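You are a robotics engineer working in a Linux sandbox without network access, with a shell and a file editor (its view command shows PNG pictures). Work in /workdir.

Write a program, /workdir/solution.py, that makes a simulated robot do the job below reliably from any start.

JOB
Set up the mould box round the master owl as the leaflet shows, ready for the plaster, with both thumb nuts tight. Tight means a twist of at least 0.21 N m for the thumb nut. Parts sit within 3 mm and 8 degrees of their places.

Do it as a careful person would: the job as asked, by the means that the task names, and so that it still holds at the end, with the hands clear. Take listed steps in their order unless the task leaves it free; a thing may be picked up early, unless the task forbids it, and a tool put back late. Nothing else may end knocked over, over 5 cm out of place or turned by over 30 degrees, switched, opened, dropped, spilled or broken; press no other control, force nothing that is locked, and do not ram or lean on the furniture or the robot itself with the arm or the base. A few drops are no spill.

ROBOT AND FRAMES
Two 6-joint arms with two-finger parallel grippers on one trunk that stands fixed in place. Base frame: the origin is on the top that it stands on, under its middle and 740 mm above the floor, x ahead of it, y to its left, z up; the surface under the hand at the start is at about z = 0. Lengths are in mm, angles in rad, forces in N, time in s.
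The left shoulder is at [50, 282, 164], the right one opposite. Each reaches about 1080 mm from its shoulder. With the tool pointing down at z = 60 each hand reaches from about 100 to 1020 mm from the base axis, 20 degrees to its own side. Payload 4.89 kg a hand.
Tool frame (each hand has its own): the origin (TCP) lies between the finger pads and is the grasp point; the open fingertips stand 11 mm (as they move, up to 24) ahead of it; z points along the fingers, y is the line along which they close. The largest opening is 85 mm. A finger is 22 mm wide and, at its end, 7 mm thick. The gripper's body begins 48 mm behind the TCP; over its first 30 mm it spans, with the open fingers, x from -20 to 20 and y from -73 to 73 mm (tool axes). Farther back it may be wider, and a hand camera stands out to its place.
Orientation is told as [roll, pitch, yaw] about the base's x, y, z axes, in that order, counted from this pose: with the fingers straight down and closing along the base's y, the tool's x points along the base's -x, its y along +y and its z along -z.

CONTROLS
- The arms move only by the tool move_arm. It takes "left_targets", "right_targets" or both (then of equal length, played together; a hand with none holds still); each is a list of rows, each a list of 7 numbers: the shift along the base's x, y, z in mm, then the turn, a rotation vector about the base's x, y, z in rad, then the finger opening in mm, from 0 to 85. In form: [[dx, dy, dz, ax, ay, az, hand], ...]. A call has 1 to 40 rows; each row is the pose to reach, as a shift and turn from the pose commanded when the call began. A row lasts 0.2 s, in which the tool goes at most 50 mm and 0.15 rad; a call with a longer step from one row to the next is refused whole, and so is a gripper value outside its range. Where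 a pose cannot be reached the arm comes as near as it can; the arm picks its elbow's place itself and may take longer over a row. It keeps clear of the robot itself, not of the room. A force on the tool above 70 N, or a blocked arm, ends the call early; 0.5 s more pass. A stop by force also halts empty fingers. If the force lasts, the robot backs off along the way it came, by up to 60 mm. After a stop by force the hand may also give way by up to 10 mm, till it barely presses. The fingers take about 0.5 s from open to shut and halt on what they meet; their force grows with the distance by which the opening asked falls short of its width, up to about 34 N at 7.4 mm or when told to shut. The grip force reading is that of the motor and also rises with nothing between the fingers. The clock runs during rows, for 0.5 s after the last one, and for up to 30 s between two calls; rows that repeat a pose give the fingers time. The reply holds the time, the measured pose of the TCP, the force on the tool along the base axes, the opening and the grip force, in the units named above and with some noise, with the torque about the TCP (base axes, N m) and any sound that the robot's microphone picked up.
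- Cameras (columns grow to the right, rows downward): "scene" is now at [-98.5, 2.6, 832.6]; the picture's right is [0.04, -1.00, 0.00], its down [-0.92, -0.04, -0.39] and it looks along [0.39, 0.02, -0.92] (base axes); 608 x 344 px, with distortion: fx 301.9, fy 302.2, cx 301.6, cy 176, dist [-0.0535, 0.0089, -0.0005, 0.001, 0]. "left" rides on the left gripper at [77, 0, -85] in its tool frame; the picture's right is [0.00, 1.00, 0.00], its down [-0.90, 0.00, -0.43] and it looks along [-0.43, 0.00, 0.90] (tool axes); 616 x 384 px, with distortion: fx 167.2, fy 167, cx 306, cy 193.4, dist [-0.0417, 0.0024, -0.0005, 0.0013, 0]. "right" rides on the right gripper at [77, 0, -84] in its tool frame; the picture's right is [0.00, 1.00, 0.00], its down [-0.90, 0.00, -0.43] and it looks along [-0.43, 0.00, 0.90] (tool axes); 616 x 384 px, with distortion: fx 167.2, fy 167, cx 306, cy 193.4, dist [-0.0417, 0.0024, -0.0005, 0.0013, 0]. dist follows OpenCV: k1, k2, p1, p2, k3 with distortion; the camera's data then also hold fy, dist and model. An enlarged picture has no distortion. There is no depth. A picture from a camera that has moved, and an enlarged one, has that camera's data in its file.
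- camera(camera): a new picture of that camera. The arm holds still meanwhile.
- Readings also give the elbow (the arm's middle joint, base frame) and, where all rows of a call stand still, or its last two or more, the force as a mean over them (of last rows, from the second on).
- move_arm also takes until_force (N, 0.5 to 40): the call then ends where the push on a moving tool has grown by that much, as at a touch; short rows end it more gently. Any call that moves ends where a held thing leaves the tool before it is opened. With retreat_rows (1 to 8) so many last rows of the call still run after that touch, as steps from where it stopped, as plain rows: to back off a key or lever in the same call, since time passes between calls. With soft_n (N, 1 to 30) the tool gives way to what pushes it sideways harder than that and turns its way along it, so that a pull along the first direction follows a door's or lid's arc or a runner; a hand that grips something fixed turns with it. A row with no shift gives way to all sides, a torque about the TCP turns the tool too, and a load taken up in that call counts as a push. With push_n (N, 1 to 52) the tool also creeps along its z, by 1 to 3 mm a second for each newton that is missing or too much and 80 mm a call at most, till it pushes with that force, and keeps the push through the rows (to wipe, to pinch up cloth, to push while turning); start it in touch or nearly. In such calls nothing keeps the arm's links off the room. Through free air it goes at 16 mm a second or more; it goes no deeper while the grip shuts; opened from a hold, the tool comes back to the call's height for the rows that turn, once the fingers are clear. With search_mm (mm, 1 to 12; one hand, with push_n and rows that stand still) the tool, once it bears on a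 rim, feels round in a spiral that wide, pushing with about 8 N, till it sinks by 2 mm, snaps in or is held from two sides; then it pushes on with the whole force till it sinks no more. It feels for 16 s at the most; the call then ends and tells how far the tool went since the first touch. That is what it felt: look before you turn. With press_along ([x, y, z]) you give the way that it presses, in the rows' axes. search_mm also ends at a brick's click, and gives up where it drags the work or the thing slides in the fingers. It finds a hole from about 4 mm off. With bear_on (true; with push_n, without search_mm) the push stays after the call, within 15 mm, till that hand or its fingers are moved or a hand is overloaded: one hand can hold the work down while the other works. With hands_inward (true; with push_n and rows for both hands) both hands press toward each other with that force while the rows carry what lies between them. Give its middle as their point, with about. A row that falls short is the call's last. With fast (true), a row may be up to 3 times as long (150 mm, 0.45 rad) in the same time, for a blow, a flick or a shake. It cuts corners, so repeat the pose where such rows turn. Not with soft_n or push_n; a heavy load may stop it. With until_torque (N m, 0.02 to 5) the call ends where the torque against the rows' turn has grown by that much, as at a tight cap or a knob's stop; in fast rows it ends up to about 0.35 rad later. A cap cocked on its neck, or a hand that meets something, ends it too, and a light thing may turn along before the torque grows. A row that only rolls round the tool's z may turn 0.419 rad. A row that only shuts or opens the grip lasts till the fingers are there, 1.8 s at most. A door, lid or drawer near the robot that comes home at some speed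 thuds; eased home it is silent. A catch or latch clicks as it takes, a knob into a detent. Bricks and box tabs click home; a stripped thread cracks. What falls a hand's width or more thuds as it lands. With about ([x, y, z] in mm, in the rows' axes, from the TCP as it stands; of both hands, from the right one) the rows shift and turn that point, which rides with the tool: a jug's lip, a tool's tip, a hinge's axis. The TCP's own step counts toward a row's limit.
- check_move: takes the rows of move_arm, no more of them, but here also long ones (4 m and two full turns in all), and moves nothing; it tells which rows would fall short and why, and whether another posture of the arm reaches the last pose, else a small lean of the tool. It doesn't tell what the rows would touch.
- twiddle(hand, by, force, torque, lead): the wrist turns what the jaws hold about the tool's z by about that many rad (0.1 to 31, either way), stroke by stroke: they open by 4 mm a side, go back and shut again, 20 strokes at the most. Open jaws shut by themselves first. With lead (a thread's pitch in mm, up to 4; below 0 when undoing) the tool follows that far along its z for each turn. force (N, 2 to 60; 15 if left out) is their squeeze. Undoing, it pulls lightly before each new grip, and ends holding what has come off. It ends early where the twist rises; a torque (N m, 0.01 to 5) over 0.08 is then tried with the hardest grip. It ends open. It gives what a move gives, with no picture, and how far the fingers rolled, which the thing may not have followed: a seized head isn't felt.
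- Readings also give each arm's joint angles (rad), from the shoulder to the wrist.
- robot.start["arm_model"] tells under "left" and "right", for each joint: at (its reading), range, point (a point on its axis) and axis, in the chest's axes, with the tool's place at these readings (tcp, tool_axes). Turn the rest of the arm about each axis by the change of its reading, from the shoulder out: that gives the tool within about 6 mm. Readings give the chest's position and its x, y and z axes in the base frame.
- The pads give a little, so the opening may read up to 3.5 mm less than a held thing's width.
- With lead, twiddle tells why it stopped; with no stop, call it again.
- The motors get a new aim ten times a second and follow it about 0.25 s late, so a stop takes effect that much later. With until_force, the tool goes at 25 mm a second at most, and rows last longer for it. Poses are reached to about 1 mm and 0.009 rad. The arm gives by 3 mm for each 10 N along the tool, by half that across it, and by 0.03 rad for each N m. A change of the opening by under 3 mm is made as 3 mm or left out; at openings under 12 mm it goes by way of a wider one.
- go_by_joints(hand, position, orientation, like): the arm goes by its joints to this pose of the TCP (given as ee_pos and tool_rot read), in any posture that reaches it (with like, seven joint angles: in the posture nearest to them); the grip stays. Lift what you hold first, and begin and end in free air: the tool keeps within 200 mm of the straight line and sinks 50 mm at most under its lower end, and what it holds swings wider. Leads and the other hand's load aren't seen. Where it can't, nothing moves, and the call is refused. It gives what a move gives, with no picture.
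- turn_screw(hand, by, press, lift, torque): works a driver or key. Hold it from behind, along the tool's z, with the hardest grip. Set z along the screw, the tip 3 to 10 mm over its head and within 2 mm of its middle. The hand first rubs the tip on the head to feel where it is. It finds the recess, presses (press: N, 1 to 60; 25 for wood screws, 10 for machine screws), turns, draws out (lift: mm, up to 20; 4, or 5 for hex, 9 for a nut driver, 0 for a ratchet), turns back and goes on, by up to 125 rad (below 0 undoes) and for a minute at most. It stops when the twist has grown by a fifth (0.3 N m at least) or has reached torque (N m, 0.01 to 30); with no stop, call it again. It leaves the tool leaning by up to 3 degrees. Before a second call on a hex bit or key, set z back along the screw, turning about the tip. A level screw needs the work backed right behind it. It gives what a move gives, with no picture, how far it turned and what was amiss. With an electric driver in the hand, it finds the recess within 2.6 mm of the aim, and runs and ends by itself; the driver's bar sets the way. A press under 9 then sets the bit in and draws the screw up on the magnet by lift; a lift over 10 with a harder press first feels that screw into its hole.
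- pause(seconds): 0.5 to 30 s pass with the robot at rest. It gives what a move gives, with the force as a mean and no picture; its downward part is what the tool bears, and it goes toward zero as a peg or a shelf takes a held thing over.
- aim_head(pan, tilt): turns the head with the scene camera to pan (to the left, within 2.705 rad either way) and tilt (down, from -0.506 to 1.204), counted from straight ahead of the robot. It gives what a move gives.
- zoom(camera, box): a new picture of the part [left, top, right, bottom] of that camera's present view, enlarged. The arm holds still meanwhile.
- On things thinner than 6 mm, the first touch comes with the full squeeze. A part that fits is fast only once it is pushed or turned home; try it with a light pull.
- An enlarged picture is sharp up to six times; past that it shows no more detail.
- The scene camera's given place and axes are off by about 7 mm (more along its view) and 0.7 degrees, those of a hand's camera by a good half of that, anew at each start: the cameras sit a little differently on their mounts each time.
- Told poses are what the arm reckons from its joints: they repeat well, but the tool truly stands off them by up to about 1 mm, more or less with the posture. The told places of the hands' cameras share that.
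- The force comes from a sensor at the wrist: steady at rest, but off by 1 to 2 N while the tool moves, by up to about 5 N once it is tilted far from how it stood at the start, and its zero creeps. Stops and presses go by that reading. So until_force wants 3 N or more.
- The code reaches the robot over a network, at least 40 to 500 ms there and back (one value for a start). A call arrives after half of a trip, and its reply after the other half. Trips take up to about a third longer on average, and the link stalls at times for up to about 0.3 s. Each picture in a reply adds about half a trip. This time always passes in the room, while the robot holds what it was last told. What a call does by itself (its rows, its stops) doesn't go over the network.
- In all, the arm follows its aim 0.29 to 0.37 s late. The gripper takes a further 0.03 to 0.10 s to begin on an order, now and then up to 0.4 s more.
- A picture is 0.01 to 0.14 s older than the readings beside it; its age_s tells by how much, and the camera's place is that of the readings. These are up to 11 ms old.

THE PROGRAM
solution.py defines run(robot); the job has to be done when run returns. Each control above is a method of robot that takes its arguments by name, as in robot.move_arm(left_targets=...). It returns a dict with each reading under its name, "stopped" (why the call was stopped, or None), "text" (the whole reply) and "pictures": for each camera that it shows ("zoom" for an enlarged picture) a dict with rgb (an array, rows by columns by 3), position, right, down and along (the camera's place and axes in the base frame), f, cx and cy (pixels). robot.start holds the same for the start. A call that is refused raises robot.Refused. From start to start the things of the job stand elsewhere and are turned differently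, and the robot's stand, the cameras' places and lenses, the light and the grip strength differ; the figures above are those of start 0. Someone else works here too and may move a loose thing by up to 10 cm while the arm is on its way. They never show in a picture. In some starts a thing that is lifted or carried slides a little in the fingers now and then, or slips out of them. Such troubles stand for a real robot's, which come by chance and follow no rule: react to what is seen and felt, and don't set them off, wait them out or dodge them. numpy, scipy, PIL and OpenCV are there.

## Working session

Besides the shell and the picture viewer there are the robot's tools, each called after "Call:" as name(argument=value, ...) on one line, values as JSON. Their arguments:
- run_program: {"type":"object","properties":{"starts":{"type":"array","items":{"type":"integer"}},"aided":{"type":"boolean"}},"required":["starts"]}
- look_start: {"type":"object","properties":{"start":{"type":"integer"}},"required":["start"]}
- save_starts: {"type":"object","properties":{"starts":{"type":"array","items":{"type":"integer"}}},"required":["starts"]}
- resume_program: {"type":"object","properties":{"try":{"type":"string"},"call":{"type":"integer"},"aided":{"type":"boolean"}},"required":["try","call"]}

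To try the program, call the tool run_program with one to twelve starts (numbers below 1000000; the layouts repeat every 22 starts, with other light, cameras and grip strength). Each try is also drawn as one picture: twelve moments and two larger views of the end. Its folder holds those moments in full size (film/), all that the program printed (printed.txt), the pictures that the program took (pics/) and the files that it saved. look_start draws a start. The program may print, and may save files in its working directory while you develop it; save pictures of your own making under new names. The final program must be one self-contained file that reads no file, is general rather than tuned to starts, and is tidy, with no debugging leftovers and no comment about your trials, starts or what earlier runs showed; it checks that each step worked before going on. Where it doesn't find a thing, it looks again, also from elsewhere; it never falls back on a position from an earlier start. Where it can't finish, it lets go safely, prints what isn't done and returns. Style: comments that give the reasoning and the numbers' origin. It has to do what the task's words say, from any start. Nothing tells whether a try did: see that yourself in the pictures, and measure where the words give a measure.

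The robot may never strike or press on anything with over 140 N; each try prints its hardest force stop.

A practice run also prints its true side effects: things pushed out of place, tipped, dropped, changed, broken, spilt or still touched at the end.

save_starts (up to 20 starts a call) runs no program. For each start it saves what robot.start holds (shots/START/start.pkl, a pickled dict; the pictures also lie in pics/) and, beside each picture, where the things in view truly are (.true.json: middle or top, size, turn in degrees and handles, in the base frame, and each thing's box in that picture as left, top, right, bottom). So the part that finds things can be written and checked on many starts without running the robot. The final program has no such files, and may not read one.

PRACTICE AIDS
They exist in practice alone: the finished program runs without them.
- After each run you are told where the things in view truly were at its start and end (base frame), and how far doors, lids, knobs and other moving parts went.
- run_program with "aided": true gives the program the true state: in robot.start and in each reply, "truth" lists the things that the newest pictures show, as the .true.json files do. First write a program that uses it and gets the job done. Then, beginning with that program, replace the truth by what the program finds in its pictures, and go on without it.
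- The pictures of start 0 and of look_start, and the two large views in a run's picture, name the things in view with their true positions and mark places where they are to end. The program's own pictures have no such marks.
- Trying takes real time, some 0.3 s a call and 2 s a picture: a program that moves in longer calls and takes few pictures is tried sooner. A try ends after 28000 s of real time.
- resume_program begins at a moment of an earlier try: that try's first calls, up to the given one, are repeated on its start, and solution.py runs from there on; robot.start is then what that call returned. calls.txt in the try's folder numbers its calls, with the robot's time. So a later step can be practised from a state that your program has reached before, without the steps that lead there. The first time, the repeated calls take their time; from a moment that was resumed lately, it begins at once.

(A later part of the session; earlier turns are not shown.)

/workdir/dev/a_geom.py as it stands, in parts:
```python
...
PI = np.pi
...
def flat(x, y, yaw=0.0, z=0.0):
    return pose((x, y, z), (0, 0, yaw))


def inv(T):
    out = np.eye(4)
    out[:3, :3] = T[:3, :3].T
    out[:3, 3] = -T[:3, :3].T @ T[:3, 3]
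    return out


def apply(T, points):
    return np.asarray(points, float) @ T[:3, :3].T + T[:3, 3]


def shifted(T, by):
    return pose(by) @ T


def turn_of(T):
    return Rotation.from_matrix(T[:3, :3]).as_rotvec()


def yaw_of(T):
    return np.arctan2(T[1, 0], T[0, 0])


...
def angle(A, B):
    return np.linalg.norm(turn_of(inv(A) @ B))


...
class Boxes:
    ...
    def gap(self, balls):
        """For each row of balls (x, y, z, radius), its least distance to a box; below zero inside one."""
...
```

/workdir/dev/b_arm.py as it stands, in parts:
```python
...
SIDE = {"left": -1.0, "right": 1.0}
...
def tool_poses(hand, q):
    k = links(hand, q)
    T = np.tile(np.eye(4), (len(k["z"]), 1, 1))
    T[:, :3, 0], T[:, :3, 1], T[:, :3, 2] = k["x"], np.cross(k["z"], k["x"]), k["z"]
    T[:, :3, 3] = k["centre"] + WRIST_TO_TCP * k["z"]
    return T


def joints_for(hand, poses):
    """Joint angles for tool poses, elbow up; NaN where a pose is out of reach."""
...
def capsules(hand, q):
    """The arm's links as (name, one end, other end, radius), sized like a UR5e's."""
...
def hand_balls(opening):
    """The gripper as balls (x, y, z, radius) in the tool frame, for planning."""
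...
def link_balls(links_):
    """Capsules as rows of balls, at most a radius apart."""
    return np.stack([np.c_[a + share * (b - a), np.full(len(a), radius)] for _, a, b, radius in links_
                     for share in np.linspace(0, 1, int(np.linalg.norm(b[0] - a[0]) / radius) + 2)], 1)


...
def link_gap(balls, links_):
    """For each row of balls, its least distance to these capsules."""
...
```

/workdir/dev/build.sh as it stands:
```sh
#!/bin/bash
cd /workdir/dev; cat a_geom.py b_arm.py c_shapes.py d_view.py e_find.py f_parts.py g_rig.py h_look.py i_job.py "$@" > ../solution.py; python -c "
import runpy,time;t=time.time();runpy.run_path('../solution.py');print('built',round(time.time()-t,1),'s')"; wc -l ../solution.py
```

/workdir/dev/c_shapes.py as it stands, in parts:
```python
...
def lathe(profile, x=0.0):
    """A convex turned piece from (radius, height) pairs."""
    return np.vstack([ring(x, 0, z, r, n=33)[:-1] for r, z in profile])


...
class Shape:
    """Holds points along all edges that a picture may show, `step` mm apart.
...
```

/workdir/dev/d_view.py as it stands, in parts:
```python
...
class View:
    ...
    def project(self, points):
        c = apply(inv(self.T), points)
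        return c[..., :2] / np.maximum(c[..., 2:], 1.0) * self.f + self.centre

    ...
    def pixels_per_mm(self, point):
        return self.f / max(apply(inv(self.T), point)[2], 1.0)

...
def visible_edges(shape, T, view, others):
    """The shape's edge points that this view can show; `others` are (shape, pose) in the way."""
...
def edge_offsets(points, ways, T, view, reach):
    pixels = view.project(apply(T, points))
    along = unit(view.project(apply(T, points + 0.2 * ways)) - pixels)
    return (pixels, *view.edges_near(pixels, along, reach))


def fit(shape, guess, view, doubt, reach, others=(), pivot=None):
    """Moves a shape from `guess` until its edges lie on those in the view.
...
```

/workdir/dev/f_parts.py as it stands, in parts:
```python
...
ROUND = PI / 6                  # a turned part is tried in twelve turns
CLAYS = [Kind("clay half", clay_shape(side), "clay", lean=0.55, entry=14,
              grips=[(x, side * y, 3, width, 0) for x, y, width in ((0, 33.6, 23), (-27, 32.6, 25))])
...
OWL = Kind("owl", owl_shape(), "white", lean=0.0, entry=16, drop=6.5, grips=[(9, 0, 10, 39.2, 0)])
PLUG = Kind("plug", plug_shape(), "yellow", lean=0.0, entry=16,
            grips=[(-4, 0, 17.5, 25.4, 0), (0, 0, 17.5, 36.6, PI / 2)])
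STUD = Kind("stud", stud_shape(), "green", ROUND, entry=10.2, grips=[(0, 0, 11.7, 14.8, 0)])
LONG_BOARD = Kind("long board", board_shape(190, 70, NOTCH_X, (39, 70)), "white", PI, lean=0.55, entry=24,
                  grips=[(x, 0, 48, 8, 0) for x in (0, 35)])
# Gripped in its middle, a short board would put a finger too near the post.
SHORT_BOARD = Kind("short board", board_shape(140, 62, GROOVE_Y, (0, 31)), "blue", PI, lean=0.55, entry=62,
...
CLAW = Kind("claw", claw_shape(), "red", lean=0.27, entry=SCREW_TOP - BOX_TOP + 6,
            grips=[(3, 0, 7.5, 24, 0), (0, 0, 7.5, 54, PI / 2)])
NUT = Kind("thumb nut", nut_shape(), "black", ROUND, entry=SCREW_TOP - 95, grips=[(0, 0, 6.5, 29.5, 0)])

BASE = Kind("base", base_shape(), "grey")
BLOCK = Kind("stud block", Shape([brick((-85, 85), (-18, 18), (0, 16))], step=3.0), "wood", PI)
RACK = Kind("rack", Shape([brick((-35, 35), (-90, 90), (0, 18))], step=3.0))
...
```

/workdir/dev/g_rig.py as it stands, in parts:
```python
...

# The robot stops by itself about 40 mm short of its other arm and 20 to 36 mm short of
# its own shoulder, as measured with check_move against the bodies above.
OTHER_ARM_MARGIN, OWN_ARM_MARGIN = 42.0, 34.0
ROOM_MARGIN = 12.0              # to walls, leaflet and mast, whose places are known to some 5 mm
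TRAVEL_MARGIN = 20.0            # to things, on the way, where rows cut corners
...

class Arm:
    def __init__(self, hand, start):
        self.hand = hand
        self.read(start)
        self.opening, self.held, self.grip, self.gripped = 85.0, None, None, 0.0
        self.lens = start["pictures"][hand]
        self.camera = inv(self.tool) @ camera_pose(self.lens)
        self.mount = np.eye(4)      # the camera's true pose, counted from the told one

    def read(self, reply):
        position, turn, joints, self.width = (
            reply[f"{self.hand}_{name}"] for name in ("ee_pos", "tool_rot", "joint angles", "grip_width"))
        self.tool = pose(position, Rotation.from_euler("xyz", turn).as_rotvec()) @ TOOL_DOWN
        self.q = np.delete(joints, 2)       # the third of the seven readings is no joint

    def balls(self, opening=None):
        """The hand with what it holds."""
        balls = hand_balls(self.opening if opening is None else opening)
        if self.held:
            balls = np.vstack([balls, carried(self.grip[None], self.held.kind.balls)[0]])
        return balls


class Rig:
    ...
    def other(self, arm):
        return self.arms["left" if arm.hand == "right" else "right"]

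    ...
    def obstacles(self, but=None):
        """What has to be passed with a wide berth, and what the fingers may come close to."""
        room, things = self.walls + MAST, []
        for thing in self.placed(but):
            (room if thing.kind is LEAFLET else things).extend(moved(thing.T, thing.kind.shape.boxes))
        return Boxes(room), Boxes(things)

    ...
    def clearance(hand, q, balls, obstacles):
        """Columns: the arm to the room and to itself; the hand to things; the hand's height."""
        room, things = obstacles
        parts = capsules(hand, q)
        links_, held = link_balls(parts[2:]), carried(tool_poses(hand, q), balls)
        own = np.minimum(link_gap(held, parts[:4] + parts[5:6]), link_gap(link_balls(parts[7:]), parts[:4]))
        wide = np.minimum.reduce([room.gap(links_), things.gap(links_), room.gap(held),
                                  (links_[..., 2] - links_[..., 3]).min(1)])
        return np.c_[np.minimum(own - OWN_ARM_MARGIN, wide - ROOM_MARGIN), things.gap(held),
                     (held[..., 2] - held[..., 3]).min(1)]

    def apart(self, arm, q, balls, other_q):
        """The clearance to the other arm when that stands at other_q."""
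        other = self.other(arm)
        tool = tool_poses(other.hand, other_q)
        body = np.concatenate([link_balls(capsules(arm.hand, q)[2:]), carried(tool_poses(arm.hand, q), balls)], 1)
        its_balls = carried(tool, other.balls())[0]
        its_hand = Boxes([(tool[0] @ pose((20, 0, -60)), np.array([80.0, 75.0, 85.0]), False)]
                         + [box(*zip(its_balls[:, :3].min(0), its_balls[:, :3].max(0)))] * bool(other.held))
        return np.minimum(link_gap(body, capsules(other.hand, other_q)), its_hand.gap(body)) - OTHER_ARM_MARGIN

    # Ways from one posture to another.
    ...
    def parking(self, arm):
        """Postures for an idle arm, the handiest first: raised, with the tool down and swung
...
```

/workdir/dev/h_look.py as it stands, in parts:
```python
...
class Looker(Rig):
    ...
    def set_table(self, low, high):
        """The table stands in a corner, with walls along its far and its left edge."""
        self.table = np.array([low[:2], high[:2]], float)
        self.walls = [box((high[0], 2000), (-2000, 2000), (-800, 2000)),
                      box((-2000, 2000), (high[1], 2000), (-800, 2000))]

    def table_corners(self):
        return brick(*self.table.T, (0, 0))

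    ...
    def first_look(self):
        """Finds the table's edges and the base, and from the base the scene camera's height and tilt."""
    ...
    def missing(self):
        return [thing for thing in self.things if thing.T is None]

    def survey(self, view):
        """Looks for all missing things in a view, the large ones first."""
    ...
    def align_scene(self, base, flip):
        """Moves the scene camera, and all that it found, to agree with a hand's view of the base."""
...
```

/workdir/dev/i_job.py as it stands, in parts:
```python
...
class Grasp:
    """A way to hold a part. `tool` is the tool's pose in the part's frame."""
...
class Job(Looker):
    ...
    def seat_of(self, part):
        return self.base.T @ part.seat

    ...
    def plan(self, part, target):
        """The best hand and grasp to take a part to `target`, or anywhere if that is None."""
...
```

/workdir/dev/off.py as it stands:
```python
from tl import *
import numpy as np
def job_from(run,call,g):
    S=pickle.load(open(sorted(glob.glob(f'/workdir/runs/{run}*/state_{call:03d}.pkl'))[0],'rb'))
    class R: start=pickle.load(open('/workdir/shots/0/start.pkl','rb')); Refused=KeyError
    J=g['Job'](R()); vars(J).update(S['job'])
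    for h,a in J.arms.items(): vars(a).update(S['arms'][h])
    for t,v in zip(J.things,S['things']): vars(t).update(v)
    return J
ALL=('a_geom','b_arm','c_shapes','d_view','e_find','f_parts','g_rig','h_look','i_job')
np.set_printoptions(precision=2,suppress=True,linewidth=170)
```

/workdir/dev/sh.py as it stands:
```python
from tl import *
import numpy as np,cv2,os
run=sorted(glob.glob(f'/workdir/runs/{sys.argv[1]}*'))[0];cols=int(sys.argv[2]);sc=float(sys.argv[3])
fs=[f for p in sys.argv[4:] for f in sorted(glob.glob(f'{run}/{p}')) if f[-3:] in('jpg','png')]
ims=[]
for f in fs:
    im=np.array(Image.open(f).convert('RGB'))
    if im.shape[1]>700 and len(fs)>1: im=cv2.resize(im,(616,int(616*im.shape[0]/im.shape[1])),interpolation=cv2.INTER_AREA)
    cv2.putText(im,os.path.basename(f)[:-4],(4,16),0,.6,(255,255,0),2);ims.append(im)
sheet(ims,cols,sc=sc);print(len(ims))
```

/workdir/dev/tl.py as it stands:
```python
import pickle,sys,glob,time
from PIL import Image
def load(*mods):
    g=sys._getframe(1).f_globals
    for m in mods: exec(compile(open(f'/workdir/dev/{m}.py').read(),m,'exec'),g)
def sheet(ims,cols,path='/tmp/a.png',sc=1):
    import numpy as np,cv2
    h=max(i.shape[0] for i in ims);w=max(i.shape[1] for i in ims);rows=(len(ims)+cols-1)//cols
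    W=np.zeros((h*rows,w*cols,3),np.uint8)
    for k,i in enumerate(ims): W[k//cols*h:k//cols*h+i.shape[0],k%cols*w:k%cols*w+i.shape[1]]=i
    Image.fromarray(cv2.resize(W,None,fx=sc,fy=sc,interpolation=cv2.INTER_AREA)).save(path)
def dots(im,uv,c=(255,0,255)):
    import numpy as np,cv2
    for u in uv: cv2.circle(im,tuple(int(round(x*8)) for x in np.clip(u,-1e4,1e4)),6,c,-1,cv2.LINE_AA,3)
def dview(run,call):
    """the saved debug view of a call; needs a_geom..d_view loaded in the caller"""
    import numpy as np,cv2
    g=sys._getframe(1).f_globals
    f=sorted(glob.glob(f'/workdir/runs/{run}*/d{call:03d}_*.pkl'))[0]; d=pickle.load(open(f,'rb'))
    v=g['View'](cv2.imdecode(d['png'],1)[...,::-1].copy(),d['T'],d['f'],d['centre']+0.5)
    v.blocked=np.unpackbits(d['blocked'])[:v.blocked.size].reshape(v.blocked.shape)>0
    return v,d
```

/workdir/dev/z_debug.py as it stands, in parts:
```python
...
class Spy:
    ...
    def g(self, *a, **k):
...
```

```bash
cd /workdir/dev; cat > mklay.py <<'E'
from off import *
load(*ALL)
NAMES={'register stud':STUD,'clamp claw':CLAW,'thumb nut':NUT,'master owl':OWL,'pouring plug':PLUG}
for s in range(12):
    S=pickle.load(open(f'../runs/007_start{s}/survey.pkl','rb'))
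    class R:
        start=pickle.load(open(f'/workdir/shots/{s}/start.pkl','rb')); Refused=KeyError; n=0
        def aim_head(self,**k): return {}
        def camera(self,**k): return dict(pictures=dict(scene=S['wide']))
        def zoom(self,**k): self.n+=1; return dict(pictures=dict(zoom=S['zooms'][(self.n-1)%9]))
    J=Job(R()); J.first_look()
    truth={(t['name'],*t['centre']):t for t in S['truth']}
    for f in glob.glob(f'/workdir/shots/{s}/pics/*.true.json'):
        import json; truth.update({(t['name'],*t['centre']):t for t in json.load(open(f))['things']})
    b=[t for t in truth.values() if t['name']=='mould base'][0]
    tb=flat(*b['centre'][:2],np.radians(b['yaw'])); J.align_scene(tb,flat(0,0,PI*(angle(tb,J.base.T)>1.5)))
    miss=[t.kind.name for t in J.missing()]
    for t in truth.values():
        if t['name'] in NAMES and not any(p.T is not None and p.kind is NAMES[t['name']] and np.hypot(*(p.T[:2,3]-t['centre'][:2]))<15 for p in J.parts):
            p=next((p for p in J.missing() if p.kind is NAMES[t['name']]),None)
            if p: p.T=flat(*t['centre'][:2],np.radians(t['yaw']))
    print(s,'missing',miss,'still',[t.kind.name for t in J.missing()],J.table.round().ravel(),'base',J.base.T[:2,3].round(),b['yaw'])
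    pickle.dump(dict(table=J.table,T=[t.T for t in J.things]),open(f'lay_{s}.pkl','wb'))
E
python mklay.py; cat >> off.py <<'E'
def layout(s,g):
    class R: start=pickle.load(open(f'/workdir/shots/{s}/start.pkl','rb')); Refused=KeyError
    J=g['Job'](R()); L=pickle.load(open(f'/workdir/dev/lay_{s}.pkl','rb')); J.set_table(*L['table'])
    for t,T in zip(J.things,L['T']): t.T=T
    return J
E
cat > map.py <<'E'
from off import *
load(*ALL)
ims=[]
for s in range(12):
    J=layout(s,globals()); im=np.full((430,620,3),255,np.uint8); px=lambda P:np.c_[310-P[:,1]*.43,380-P[:,0]*.43]
    cv2.polylines(im,[cv2.convexHull(px(J.table_corners()).astype(np.int32))],1,(0,0,0))
    for y in (420,-420): cv2.circle(im,tuple(px(np.array([[60,y,0]]))[0].astype(int)),32,(90,90,90),-1)
    cv2.circle(im,(310,380),20,(90,90,90),-1)
    col=dict(owl=(150,150,255),plug=(220,200,0),stud=(0,170,0),claw=(255,0,0))
    col.update({'clay half':(200,100,50),'thumb nut':(0,0,0),'short board':(0,0,255),'base':(170,170,170),'rack':(220,190,140),'stud block':(220,190,140),'leaflet':(230,230,230),'long board':(120,120,120)})
    for t in J.things:
        if t.T is not None:
            for p in t.kind.shape.pieces: cv2.fillConvexPoly(im,cv2.convexHull(px(apply(t.T,p)).astype(np.int32)),col[t.kind.name])
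    cv2.putText(im,str(s),(10,30),0,1,(0,0,0),2); ims.append(im)
sheet(ims,3)
E
python map.py
```

```text
0 missing ['claw'] still [] [ -76. -552.  745.  647.] base [301.  74.] -94.0
1 missing ['rack', 'stud', 'long board', 'long board', 'short board', 'short board'] still ['rack', 'long board', 'long board', 'short board', 'short board'] [-123. -497.  695.  695.] base [253.  99.] -85.0
2 missing ['plug'] still [] [ -73. -646.  745.  546.] base [312. -56.] -106.0
3 missing ['thumb nut'] still ['thumb nut'] [ -73. -577.  744.  645.] base [340.  30.] -87.0
4 missing ['claw', 'claw'] still ['claw'] [-138. -597.  694.  596.] base [271.  27.] -84.0
5 missing [] still [] [ -75. -626.  745.  598.] base [359.  -1.] -67.0
6 missing ['clay half', 'plug'] still ['clay half'] [-127. -682.  745.  547.] base [331. -37.] -96.0
7 missing ['leaflet', 'claw', 'thumb nut', 'thumb nut'] still ['leaflet', 'thumb nut', 'thumb nut'] [ -73. -546.  744.  646.] base [151.  96.] 91.0
8 missing ['owl', 'plug', 'stud', 'claw'] still ['plug', 'stud', 'claw'] [ -73. -597.  743.  535.] base [306. -55.] -90.0
9 missing ['stud', 'stud', 'claw'] still ['claw'] [ -73. -645.  743.  547.] base [321. -32.] -91.0
10 missing ['stud', 'claw', 'claw'] still ['stud', 'claw'] [-117. -648.  746.  544.] base [330. -29.] -82.0
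11 missing ['clay half', 'plug'] still ['clay half'] [ -74. -546.  744.  647.] base [208.  81.] 175.0
```

View /tmp/a.png

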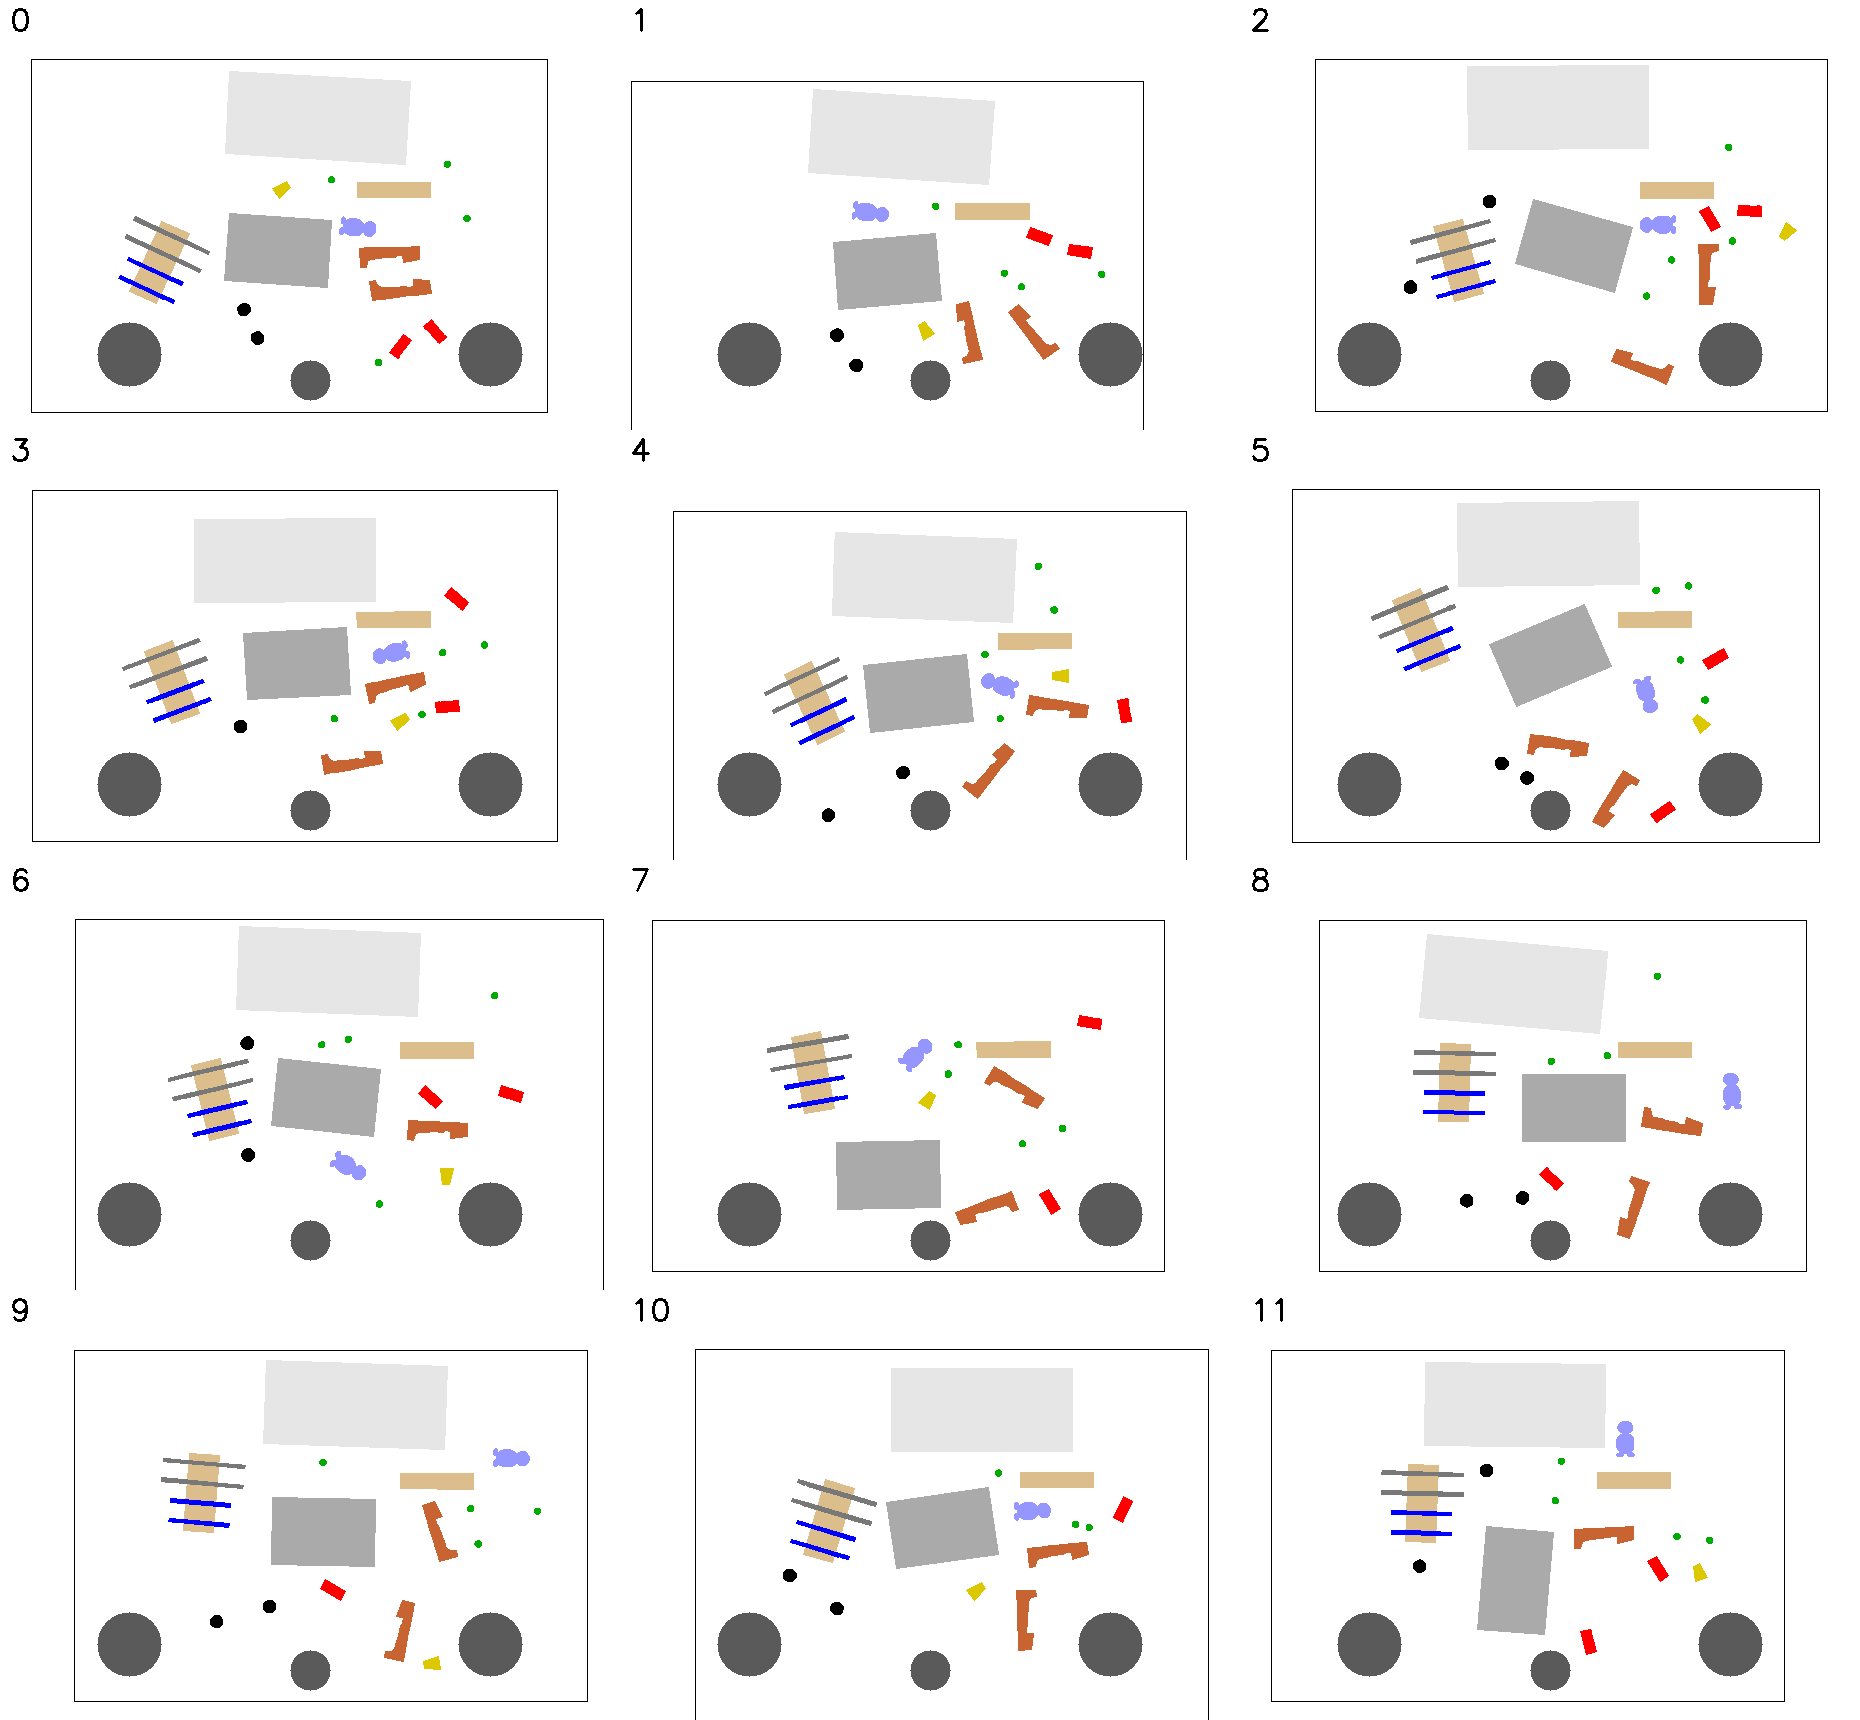

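```bash
cd /workdir/dev; python - <<'E'
s=open('g_rig.py').read()
s=s.replace('''# The robot stops by itself about 40 mm short of its other arm and 20 to 36 mm short of
# its own shoulder, as measured with check_move against the bodies above.
OTHER_ARM_MARGIN, OWN_ARM_MARGIN = 42.0, 34.0
''','''# How far short of its own links the robot stops by itself, as measured with check_move
# against the bodies above.
OTHER_ARM_MARGIN = 42.0
LINK_MARGINS = dict(foot=22.0, column=22.0, shoulder=34.0)
OWN_ARM_MARGIN = 34.0
''')
s=s.replace('''class Arm:
''','''def guarded(links_, margin):
    return [(name, a, b, radius + LINK_MARGINS.get(name, margin)) for name, a, b, radius in links_]


class Arm:
''')
s=s.replace('''        own = np.minimum(link_gap(held, parts[:4] + parts[5:6]), link_gap(link_balls(parts[7:]), parts[:4]))
''','''        own = guarded(parts, OWN_ARM_MARGIN)
        own = np.minimum(link_gap(held, own[:4] + own[5:6]), link_gap(link_balls(parts[7:]), own[:4]))
''').replace("np.minimum(own - OWN_ARM_MARGIN, wide","np.minimum(own, wide")
s=s.replace('''        return np.minimum(link_gap(body, capsules(other.hand, other_q)), its_hand.gap(body)) - OTHER_ARM_MARGIN
''','''        return np.minimum(link_gap(body, guarded(capsules(other.hand, other_q), OTHER_ARM_MARGIN)),
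                          its_hand.gap(body) - OTHER_ARM_MARGIN)
''')
open('g_rig.py','w').write(s)
E
cat > cov.py <<'E'
from off import *
load(*ALL)
for s in eval(sys.argv[1]):
    J=layout(s,globals()); t0=time.time(); out=[]
    for a in J.arms.values(): a.q=J.parking(a)[0]; a.tool=tool_poses(a.hand,a.q)[0]
    for i,p in enumerate(J.parts):
        if p.T is not None:
            r=J.plan(p,J.seat_of(p)); tag=''
            if r is None: r=J.plan(p,None); tag='RELOC'
            d=min(np.hypot(*(apply(p.T,p.kind.shape.middle)[:2]-(60,y))) for y in (420,-420))
            if r is None or tag or r[1].lean or r[5][2]<1: out.append('%d %s d%.0f %s %s'%(i,p.kind.name,d,tag,r and (r[0].hand[0],r[1].lean,r[5][[0,2]].tolist())))
        p.T=J.seat_of(p)
    print(s,'%.0fs'%(time.time()-t0),'; '.join(out),flush=True)
E
python cov.py 'range(12)'
```

```text
0 5s 11 short board d156  ('r', 0.0, [0.0, 0.5]); 13 claw d139  ('l', 0.26, [1.2, 0.5])
1 5s 1 clay half d340  ('l', 0.26, [-0.45, 1.6]); 3 plug d413 RELOC ('l', 0.26, [-0.45, 1.6]); 7 stud d187  ('l', 0.0, [0.0, 0.5]); 15 thumb nut d208  ('r', 0.0, [-1.2, 0.5])
2 5s 1 clay half d192  ('r', 0.26, [-0.05, 1.6]); 14 thumb nut d183  ('r', 0.0, [0.6, 0.5])
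3 4s 
4 6s 6 stud d534 RELOC ('r', 0.26, [-0.2, 1.6]); 12 claw d174  ('l', 0.0, [0.0, 0.5]); 14 thumb nut d358 RELOC ('l', 0.26, [-0.45, 1.6]); 15 thumb nut d198  ('r', 0.0, [1.8, 0.5])
5 6s 0 clay half d410  ('l', 0.26, [-0.45, 1.6]); 3 plug d158  ('l', 0.0, [0.6, 0.5]); 15 thumb nut d367 RELOC ('l', 0.52, [-0.45, 1.6])
6 4s 3 plug d135 RELOC ('l', 0.26, [0.6, 0.5])
7 4s 13 claw d144  ('l', 0.0, [1.8, 0.5])
8 4s 15 thumb nut d228  ('r', 0.0, [0.6, 0.5])
9 4s 15 thumb nut d209  ('r', 0.0, [0.6, 0.5])
10 4s 14 thumb nut d220  ('r', 0.0, [0.6, 0.5]); 15 thumb nut d185  ('r', 0.0, [0.6, 0.5])
11 4s 2 owl d536 RELOC None; 13 claw d331  ('r', 0.26, [-0.45, 1.6])
```

```bash
cd /workdir/dev; cat > t6.py <<'E'
from off import *
load(*ALL)
J=layout(11,globals()); part=J.parts[2]; print(part.T[:3,3],np.degrees(yaw_of(part.T)),J.leaflet.T[:3,3],np.degrees(yaw_of(J.leaflet.T)))
for a in J.arms.values(): a.q=J.parking(a)[0]
for h in SIDE:
 for lean in (0,.26,-.26,.52,-.52):
    for flip in (0,PI):
        g=Grasp(9,0,3,39.2,0,flip,lean); T=part.T@g.tool
        q=joints_for(h,[shifted(T,-s*70*T[:3,2]) for s in (0,.3,1)])
        if np.isnan(q).any(): print(h,lean,flip,'nan'); continue
        b=hand_balls(48); print(h,lean,round(flip),J.clearance(h,q,b,J.obstacles(part)).min(0),q[0,5].round(2))
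E
python t6.py; python sh.py 007_start11 3 0.8 'pics/*zoom.png'
```

```text
[ 537.47 -175.05    0.  ] -179.9689276183987 [519.32  82.74   0.  ] -90.7467235315293
left 0 0 [-8.1  58.61  4.15] -2.42
left 0 3 [-8.1  58.61  4.15] 0.73
left 0.26 0 [-3.52 49.38  4.94] -2.37
left 0.26 3 [-20.05  60.     4.94] 0.65
left -0.26 0 [-20.05  60.     4.94] -2.49
left -0.26 3 [-3.52 49.38  4.94] 0.77
left 0.52 0 [-2.45 38.38  5.33] -2.35
left 0.52 3 [-37.03  60.     5.33] 0.56
left -0.52 0 [-37.03  60.     5.33] -2.58
left -0.52 3 [-2.45 38.38  5.33] 0.79
right 0 0 [-8.1  58.61  4.15] -2.92
right 0 3 [-8.1  58.61  4.15] 0.22
right 0.26 0 [-3.52 49.38  4.94] -2.89
right 0.26 3 [-20.05  60.     4.94] 0.19
right -0.26 0 [-20.05  60.     4.94] -2.95
right -0.26 3 [-3.52 49.38  4.94] 0.25
right 0.52 0 [-2.45 38.38  5.33] -2.88
right 0.52 3 [-31.85  60.     5.33] 0.16
right -0.52 0 nan
right -0.52 3 [-2.45 38.38  5.33] 0.26
9
```

View /tmp/a.png

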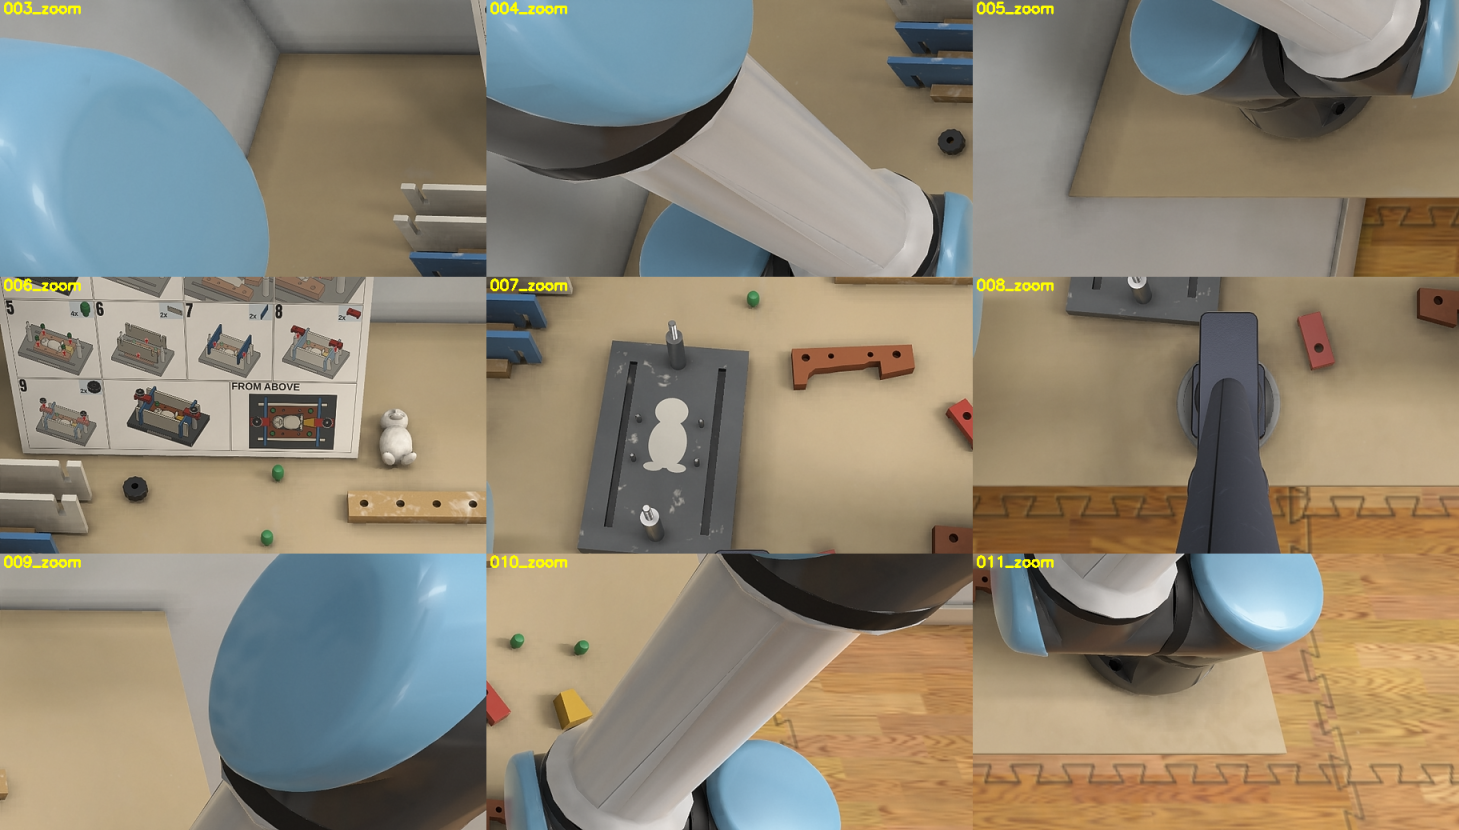

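```bash
cd /workdir/dev; cat > tune.py <<'E'
from off import *
load(*ALL)
def tune(make,p,cases,steps,scale=None):
    """cases: (view, T0, doubt, pivot, others)"""
    p=np.array(p,float)
    def cost(p):
        s=make(*p);c=0;Ts=[]
        for v,T0,doubt,pivot,others in cases:
            T,_=fit(s,T0,v,doubt,1.5,others,pivot); Ts.append(T)
            P,D=visible_edges(s,T,v,others);px,n,o,f=edge_offsets(P,D,T,v,7)
            c+=np.mean(np.log1p((np.where(f,o,5)/1.0)**2))
        return c/len(cases),Ts
    best,Ts=cost(p)
    for st in steps:
        for j in range(len(p)):
            for sg in(1,-1):
                while 1:
                    q=p.copy();q[j]+=sg*st*(scale[j] if scale else 1);c,T2=cost(q)
                    if c<best-2e-3: best,p,Ts=c,q,T2
                    else: break
        print(round(best,3),p.round(2).tolist(),flush=True)
    return p,Ts
def crop(v,shape,T,k,others=(),n=400):
    u=v.project(apply(T,shape.middle)); k=k/v.pixels_per_mm(T[:3,3])
    M=np.float32([[k,0,n/2-k*u[0]],[0,k,n/2-k*u[1]]])
    im=cv2.warpAffine((255*(v.rgb/255.)**.6).astype(np.uint8),M,(n,n),flags=cv2.INTER_CUBIC)
    dots(im,v.project(apply(T,visible_edges(shape,T,v,others)[0]))@M[:,:2].T+M[:,2]); return im
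E
cat > t7.py <<'E'
from tune import *
def make(r0,z1,r1,z2,r2,z3,r3,z4,r4):
    s=Shape([lathe([(r0,0),(r1,z1),(r1,z2)]),lathe([(r2,z2),(r3,z3),(r4,z4)])],step=1.0)
    s.sharp&=np.abs(s.points[:,2]-z3)>.1
    return s
cases=[]
for c in (139,157,176,197):
    v,d=dview('010',c); cases.append((v,d['things'][d['focus'][0]][1],(2,2,.3,1e-4,1e-4,1e-4),None,()))
for c in (146,164,184,204):
    v,d=dview('010',c); cases.append((v,d['before'][d['focus'][0]],(1,.5,.4,.003,.01,.001),d['arms']['right'][0],()))
p,Ts=tune(make,(3.5,1.5,4.4,10.2,7.4,19.8,7.2,23.2,5.6),cases,(.4,.2,.1))
for c,T in zip(cases,Ts): D=inv(c[1])@T; print(apply(D,[0,0,0]),apply(D,[0,0,15])-(0,0,15),turn_of(D)*1000)
sheet([crop(c[0],make(*p),T,15) for c,T in zip(cases,Ts)],4)
E
python t7.py
```

```text
0.496 [3.5, 1.9, 4.4, 10.2, 7.4, 19.0, 7.2, 22.8, 5.6]
0.442 [3.3, 1.9, 4.4, 10.2, 7.4, 18.8, 7.2, 22.8, 5.6]
0.328 [3.3, 1.9, 4.4, 10.2, 7.4, 18.8, 7.2, 22.8, 5.5]
[-0.01  0.17  0.01] [-0.01  0.17  0.01] [-0.  0. -0.]
[-0.09  0.18 -0.03] [-0.09  0.18 -0.03] [-0.  0.  0.]
[0.   0.16 0.02] [0.   0.16 0.02] [-0.  0. -0.]
[0.14 0.01 0.01] [0.14 0.01 0.01] [-0.  0. -0.]
[0.03 0.2  0.1 ] [0.04 0.27 0.1 ] [-4.67  0.27  0.  ]
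[-0.15 -0.19  0.  ] [-0.15 -0.2   0.  ] [0.64 0.47 0.  ]
[0.42 0.14 0.08] [0.42 0.2  0.08] [-3.52  0.31  0.  ]
[-0.36  0.19  0.1 ] [-0.27  0.19  0.1 ] [0.2 6.3 0. ]
```

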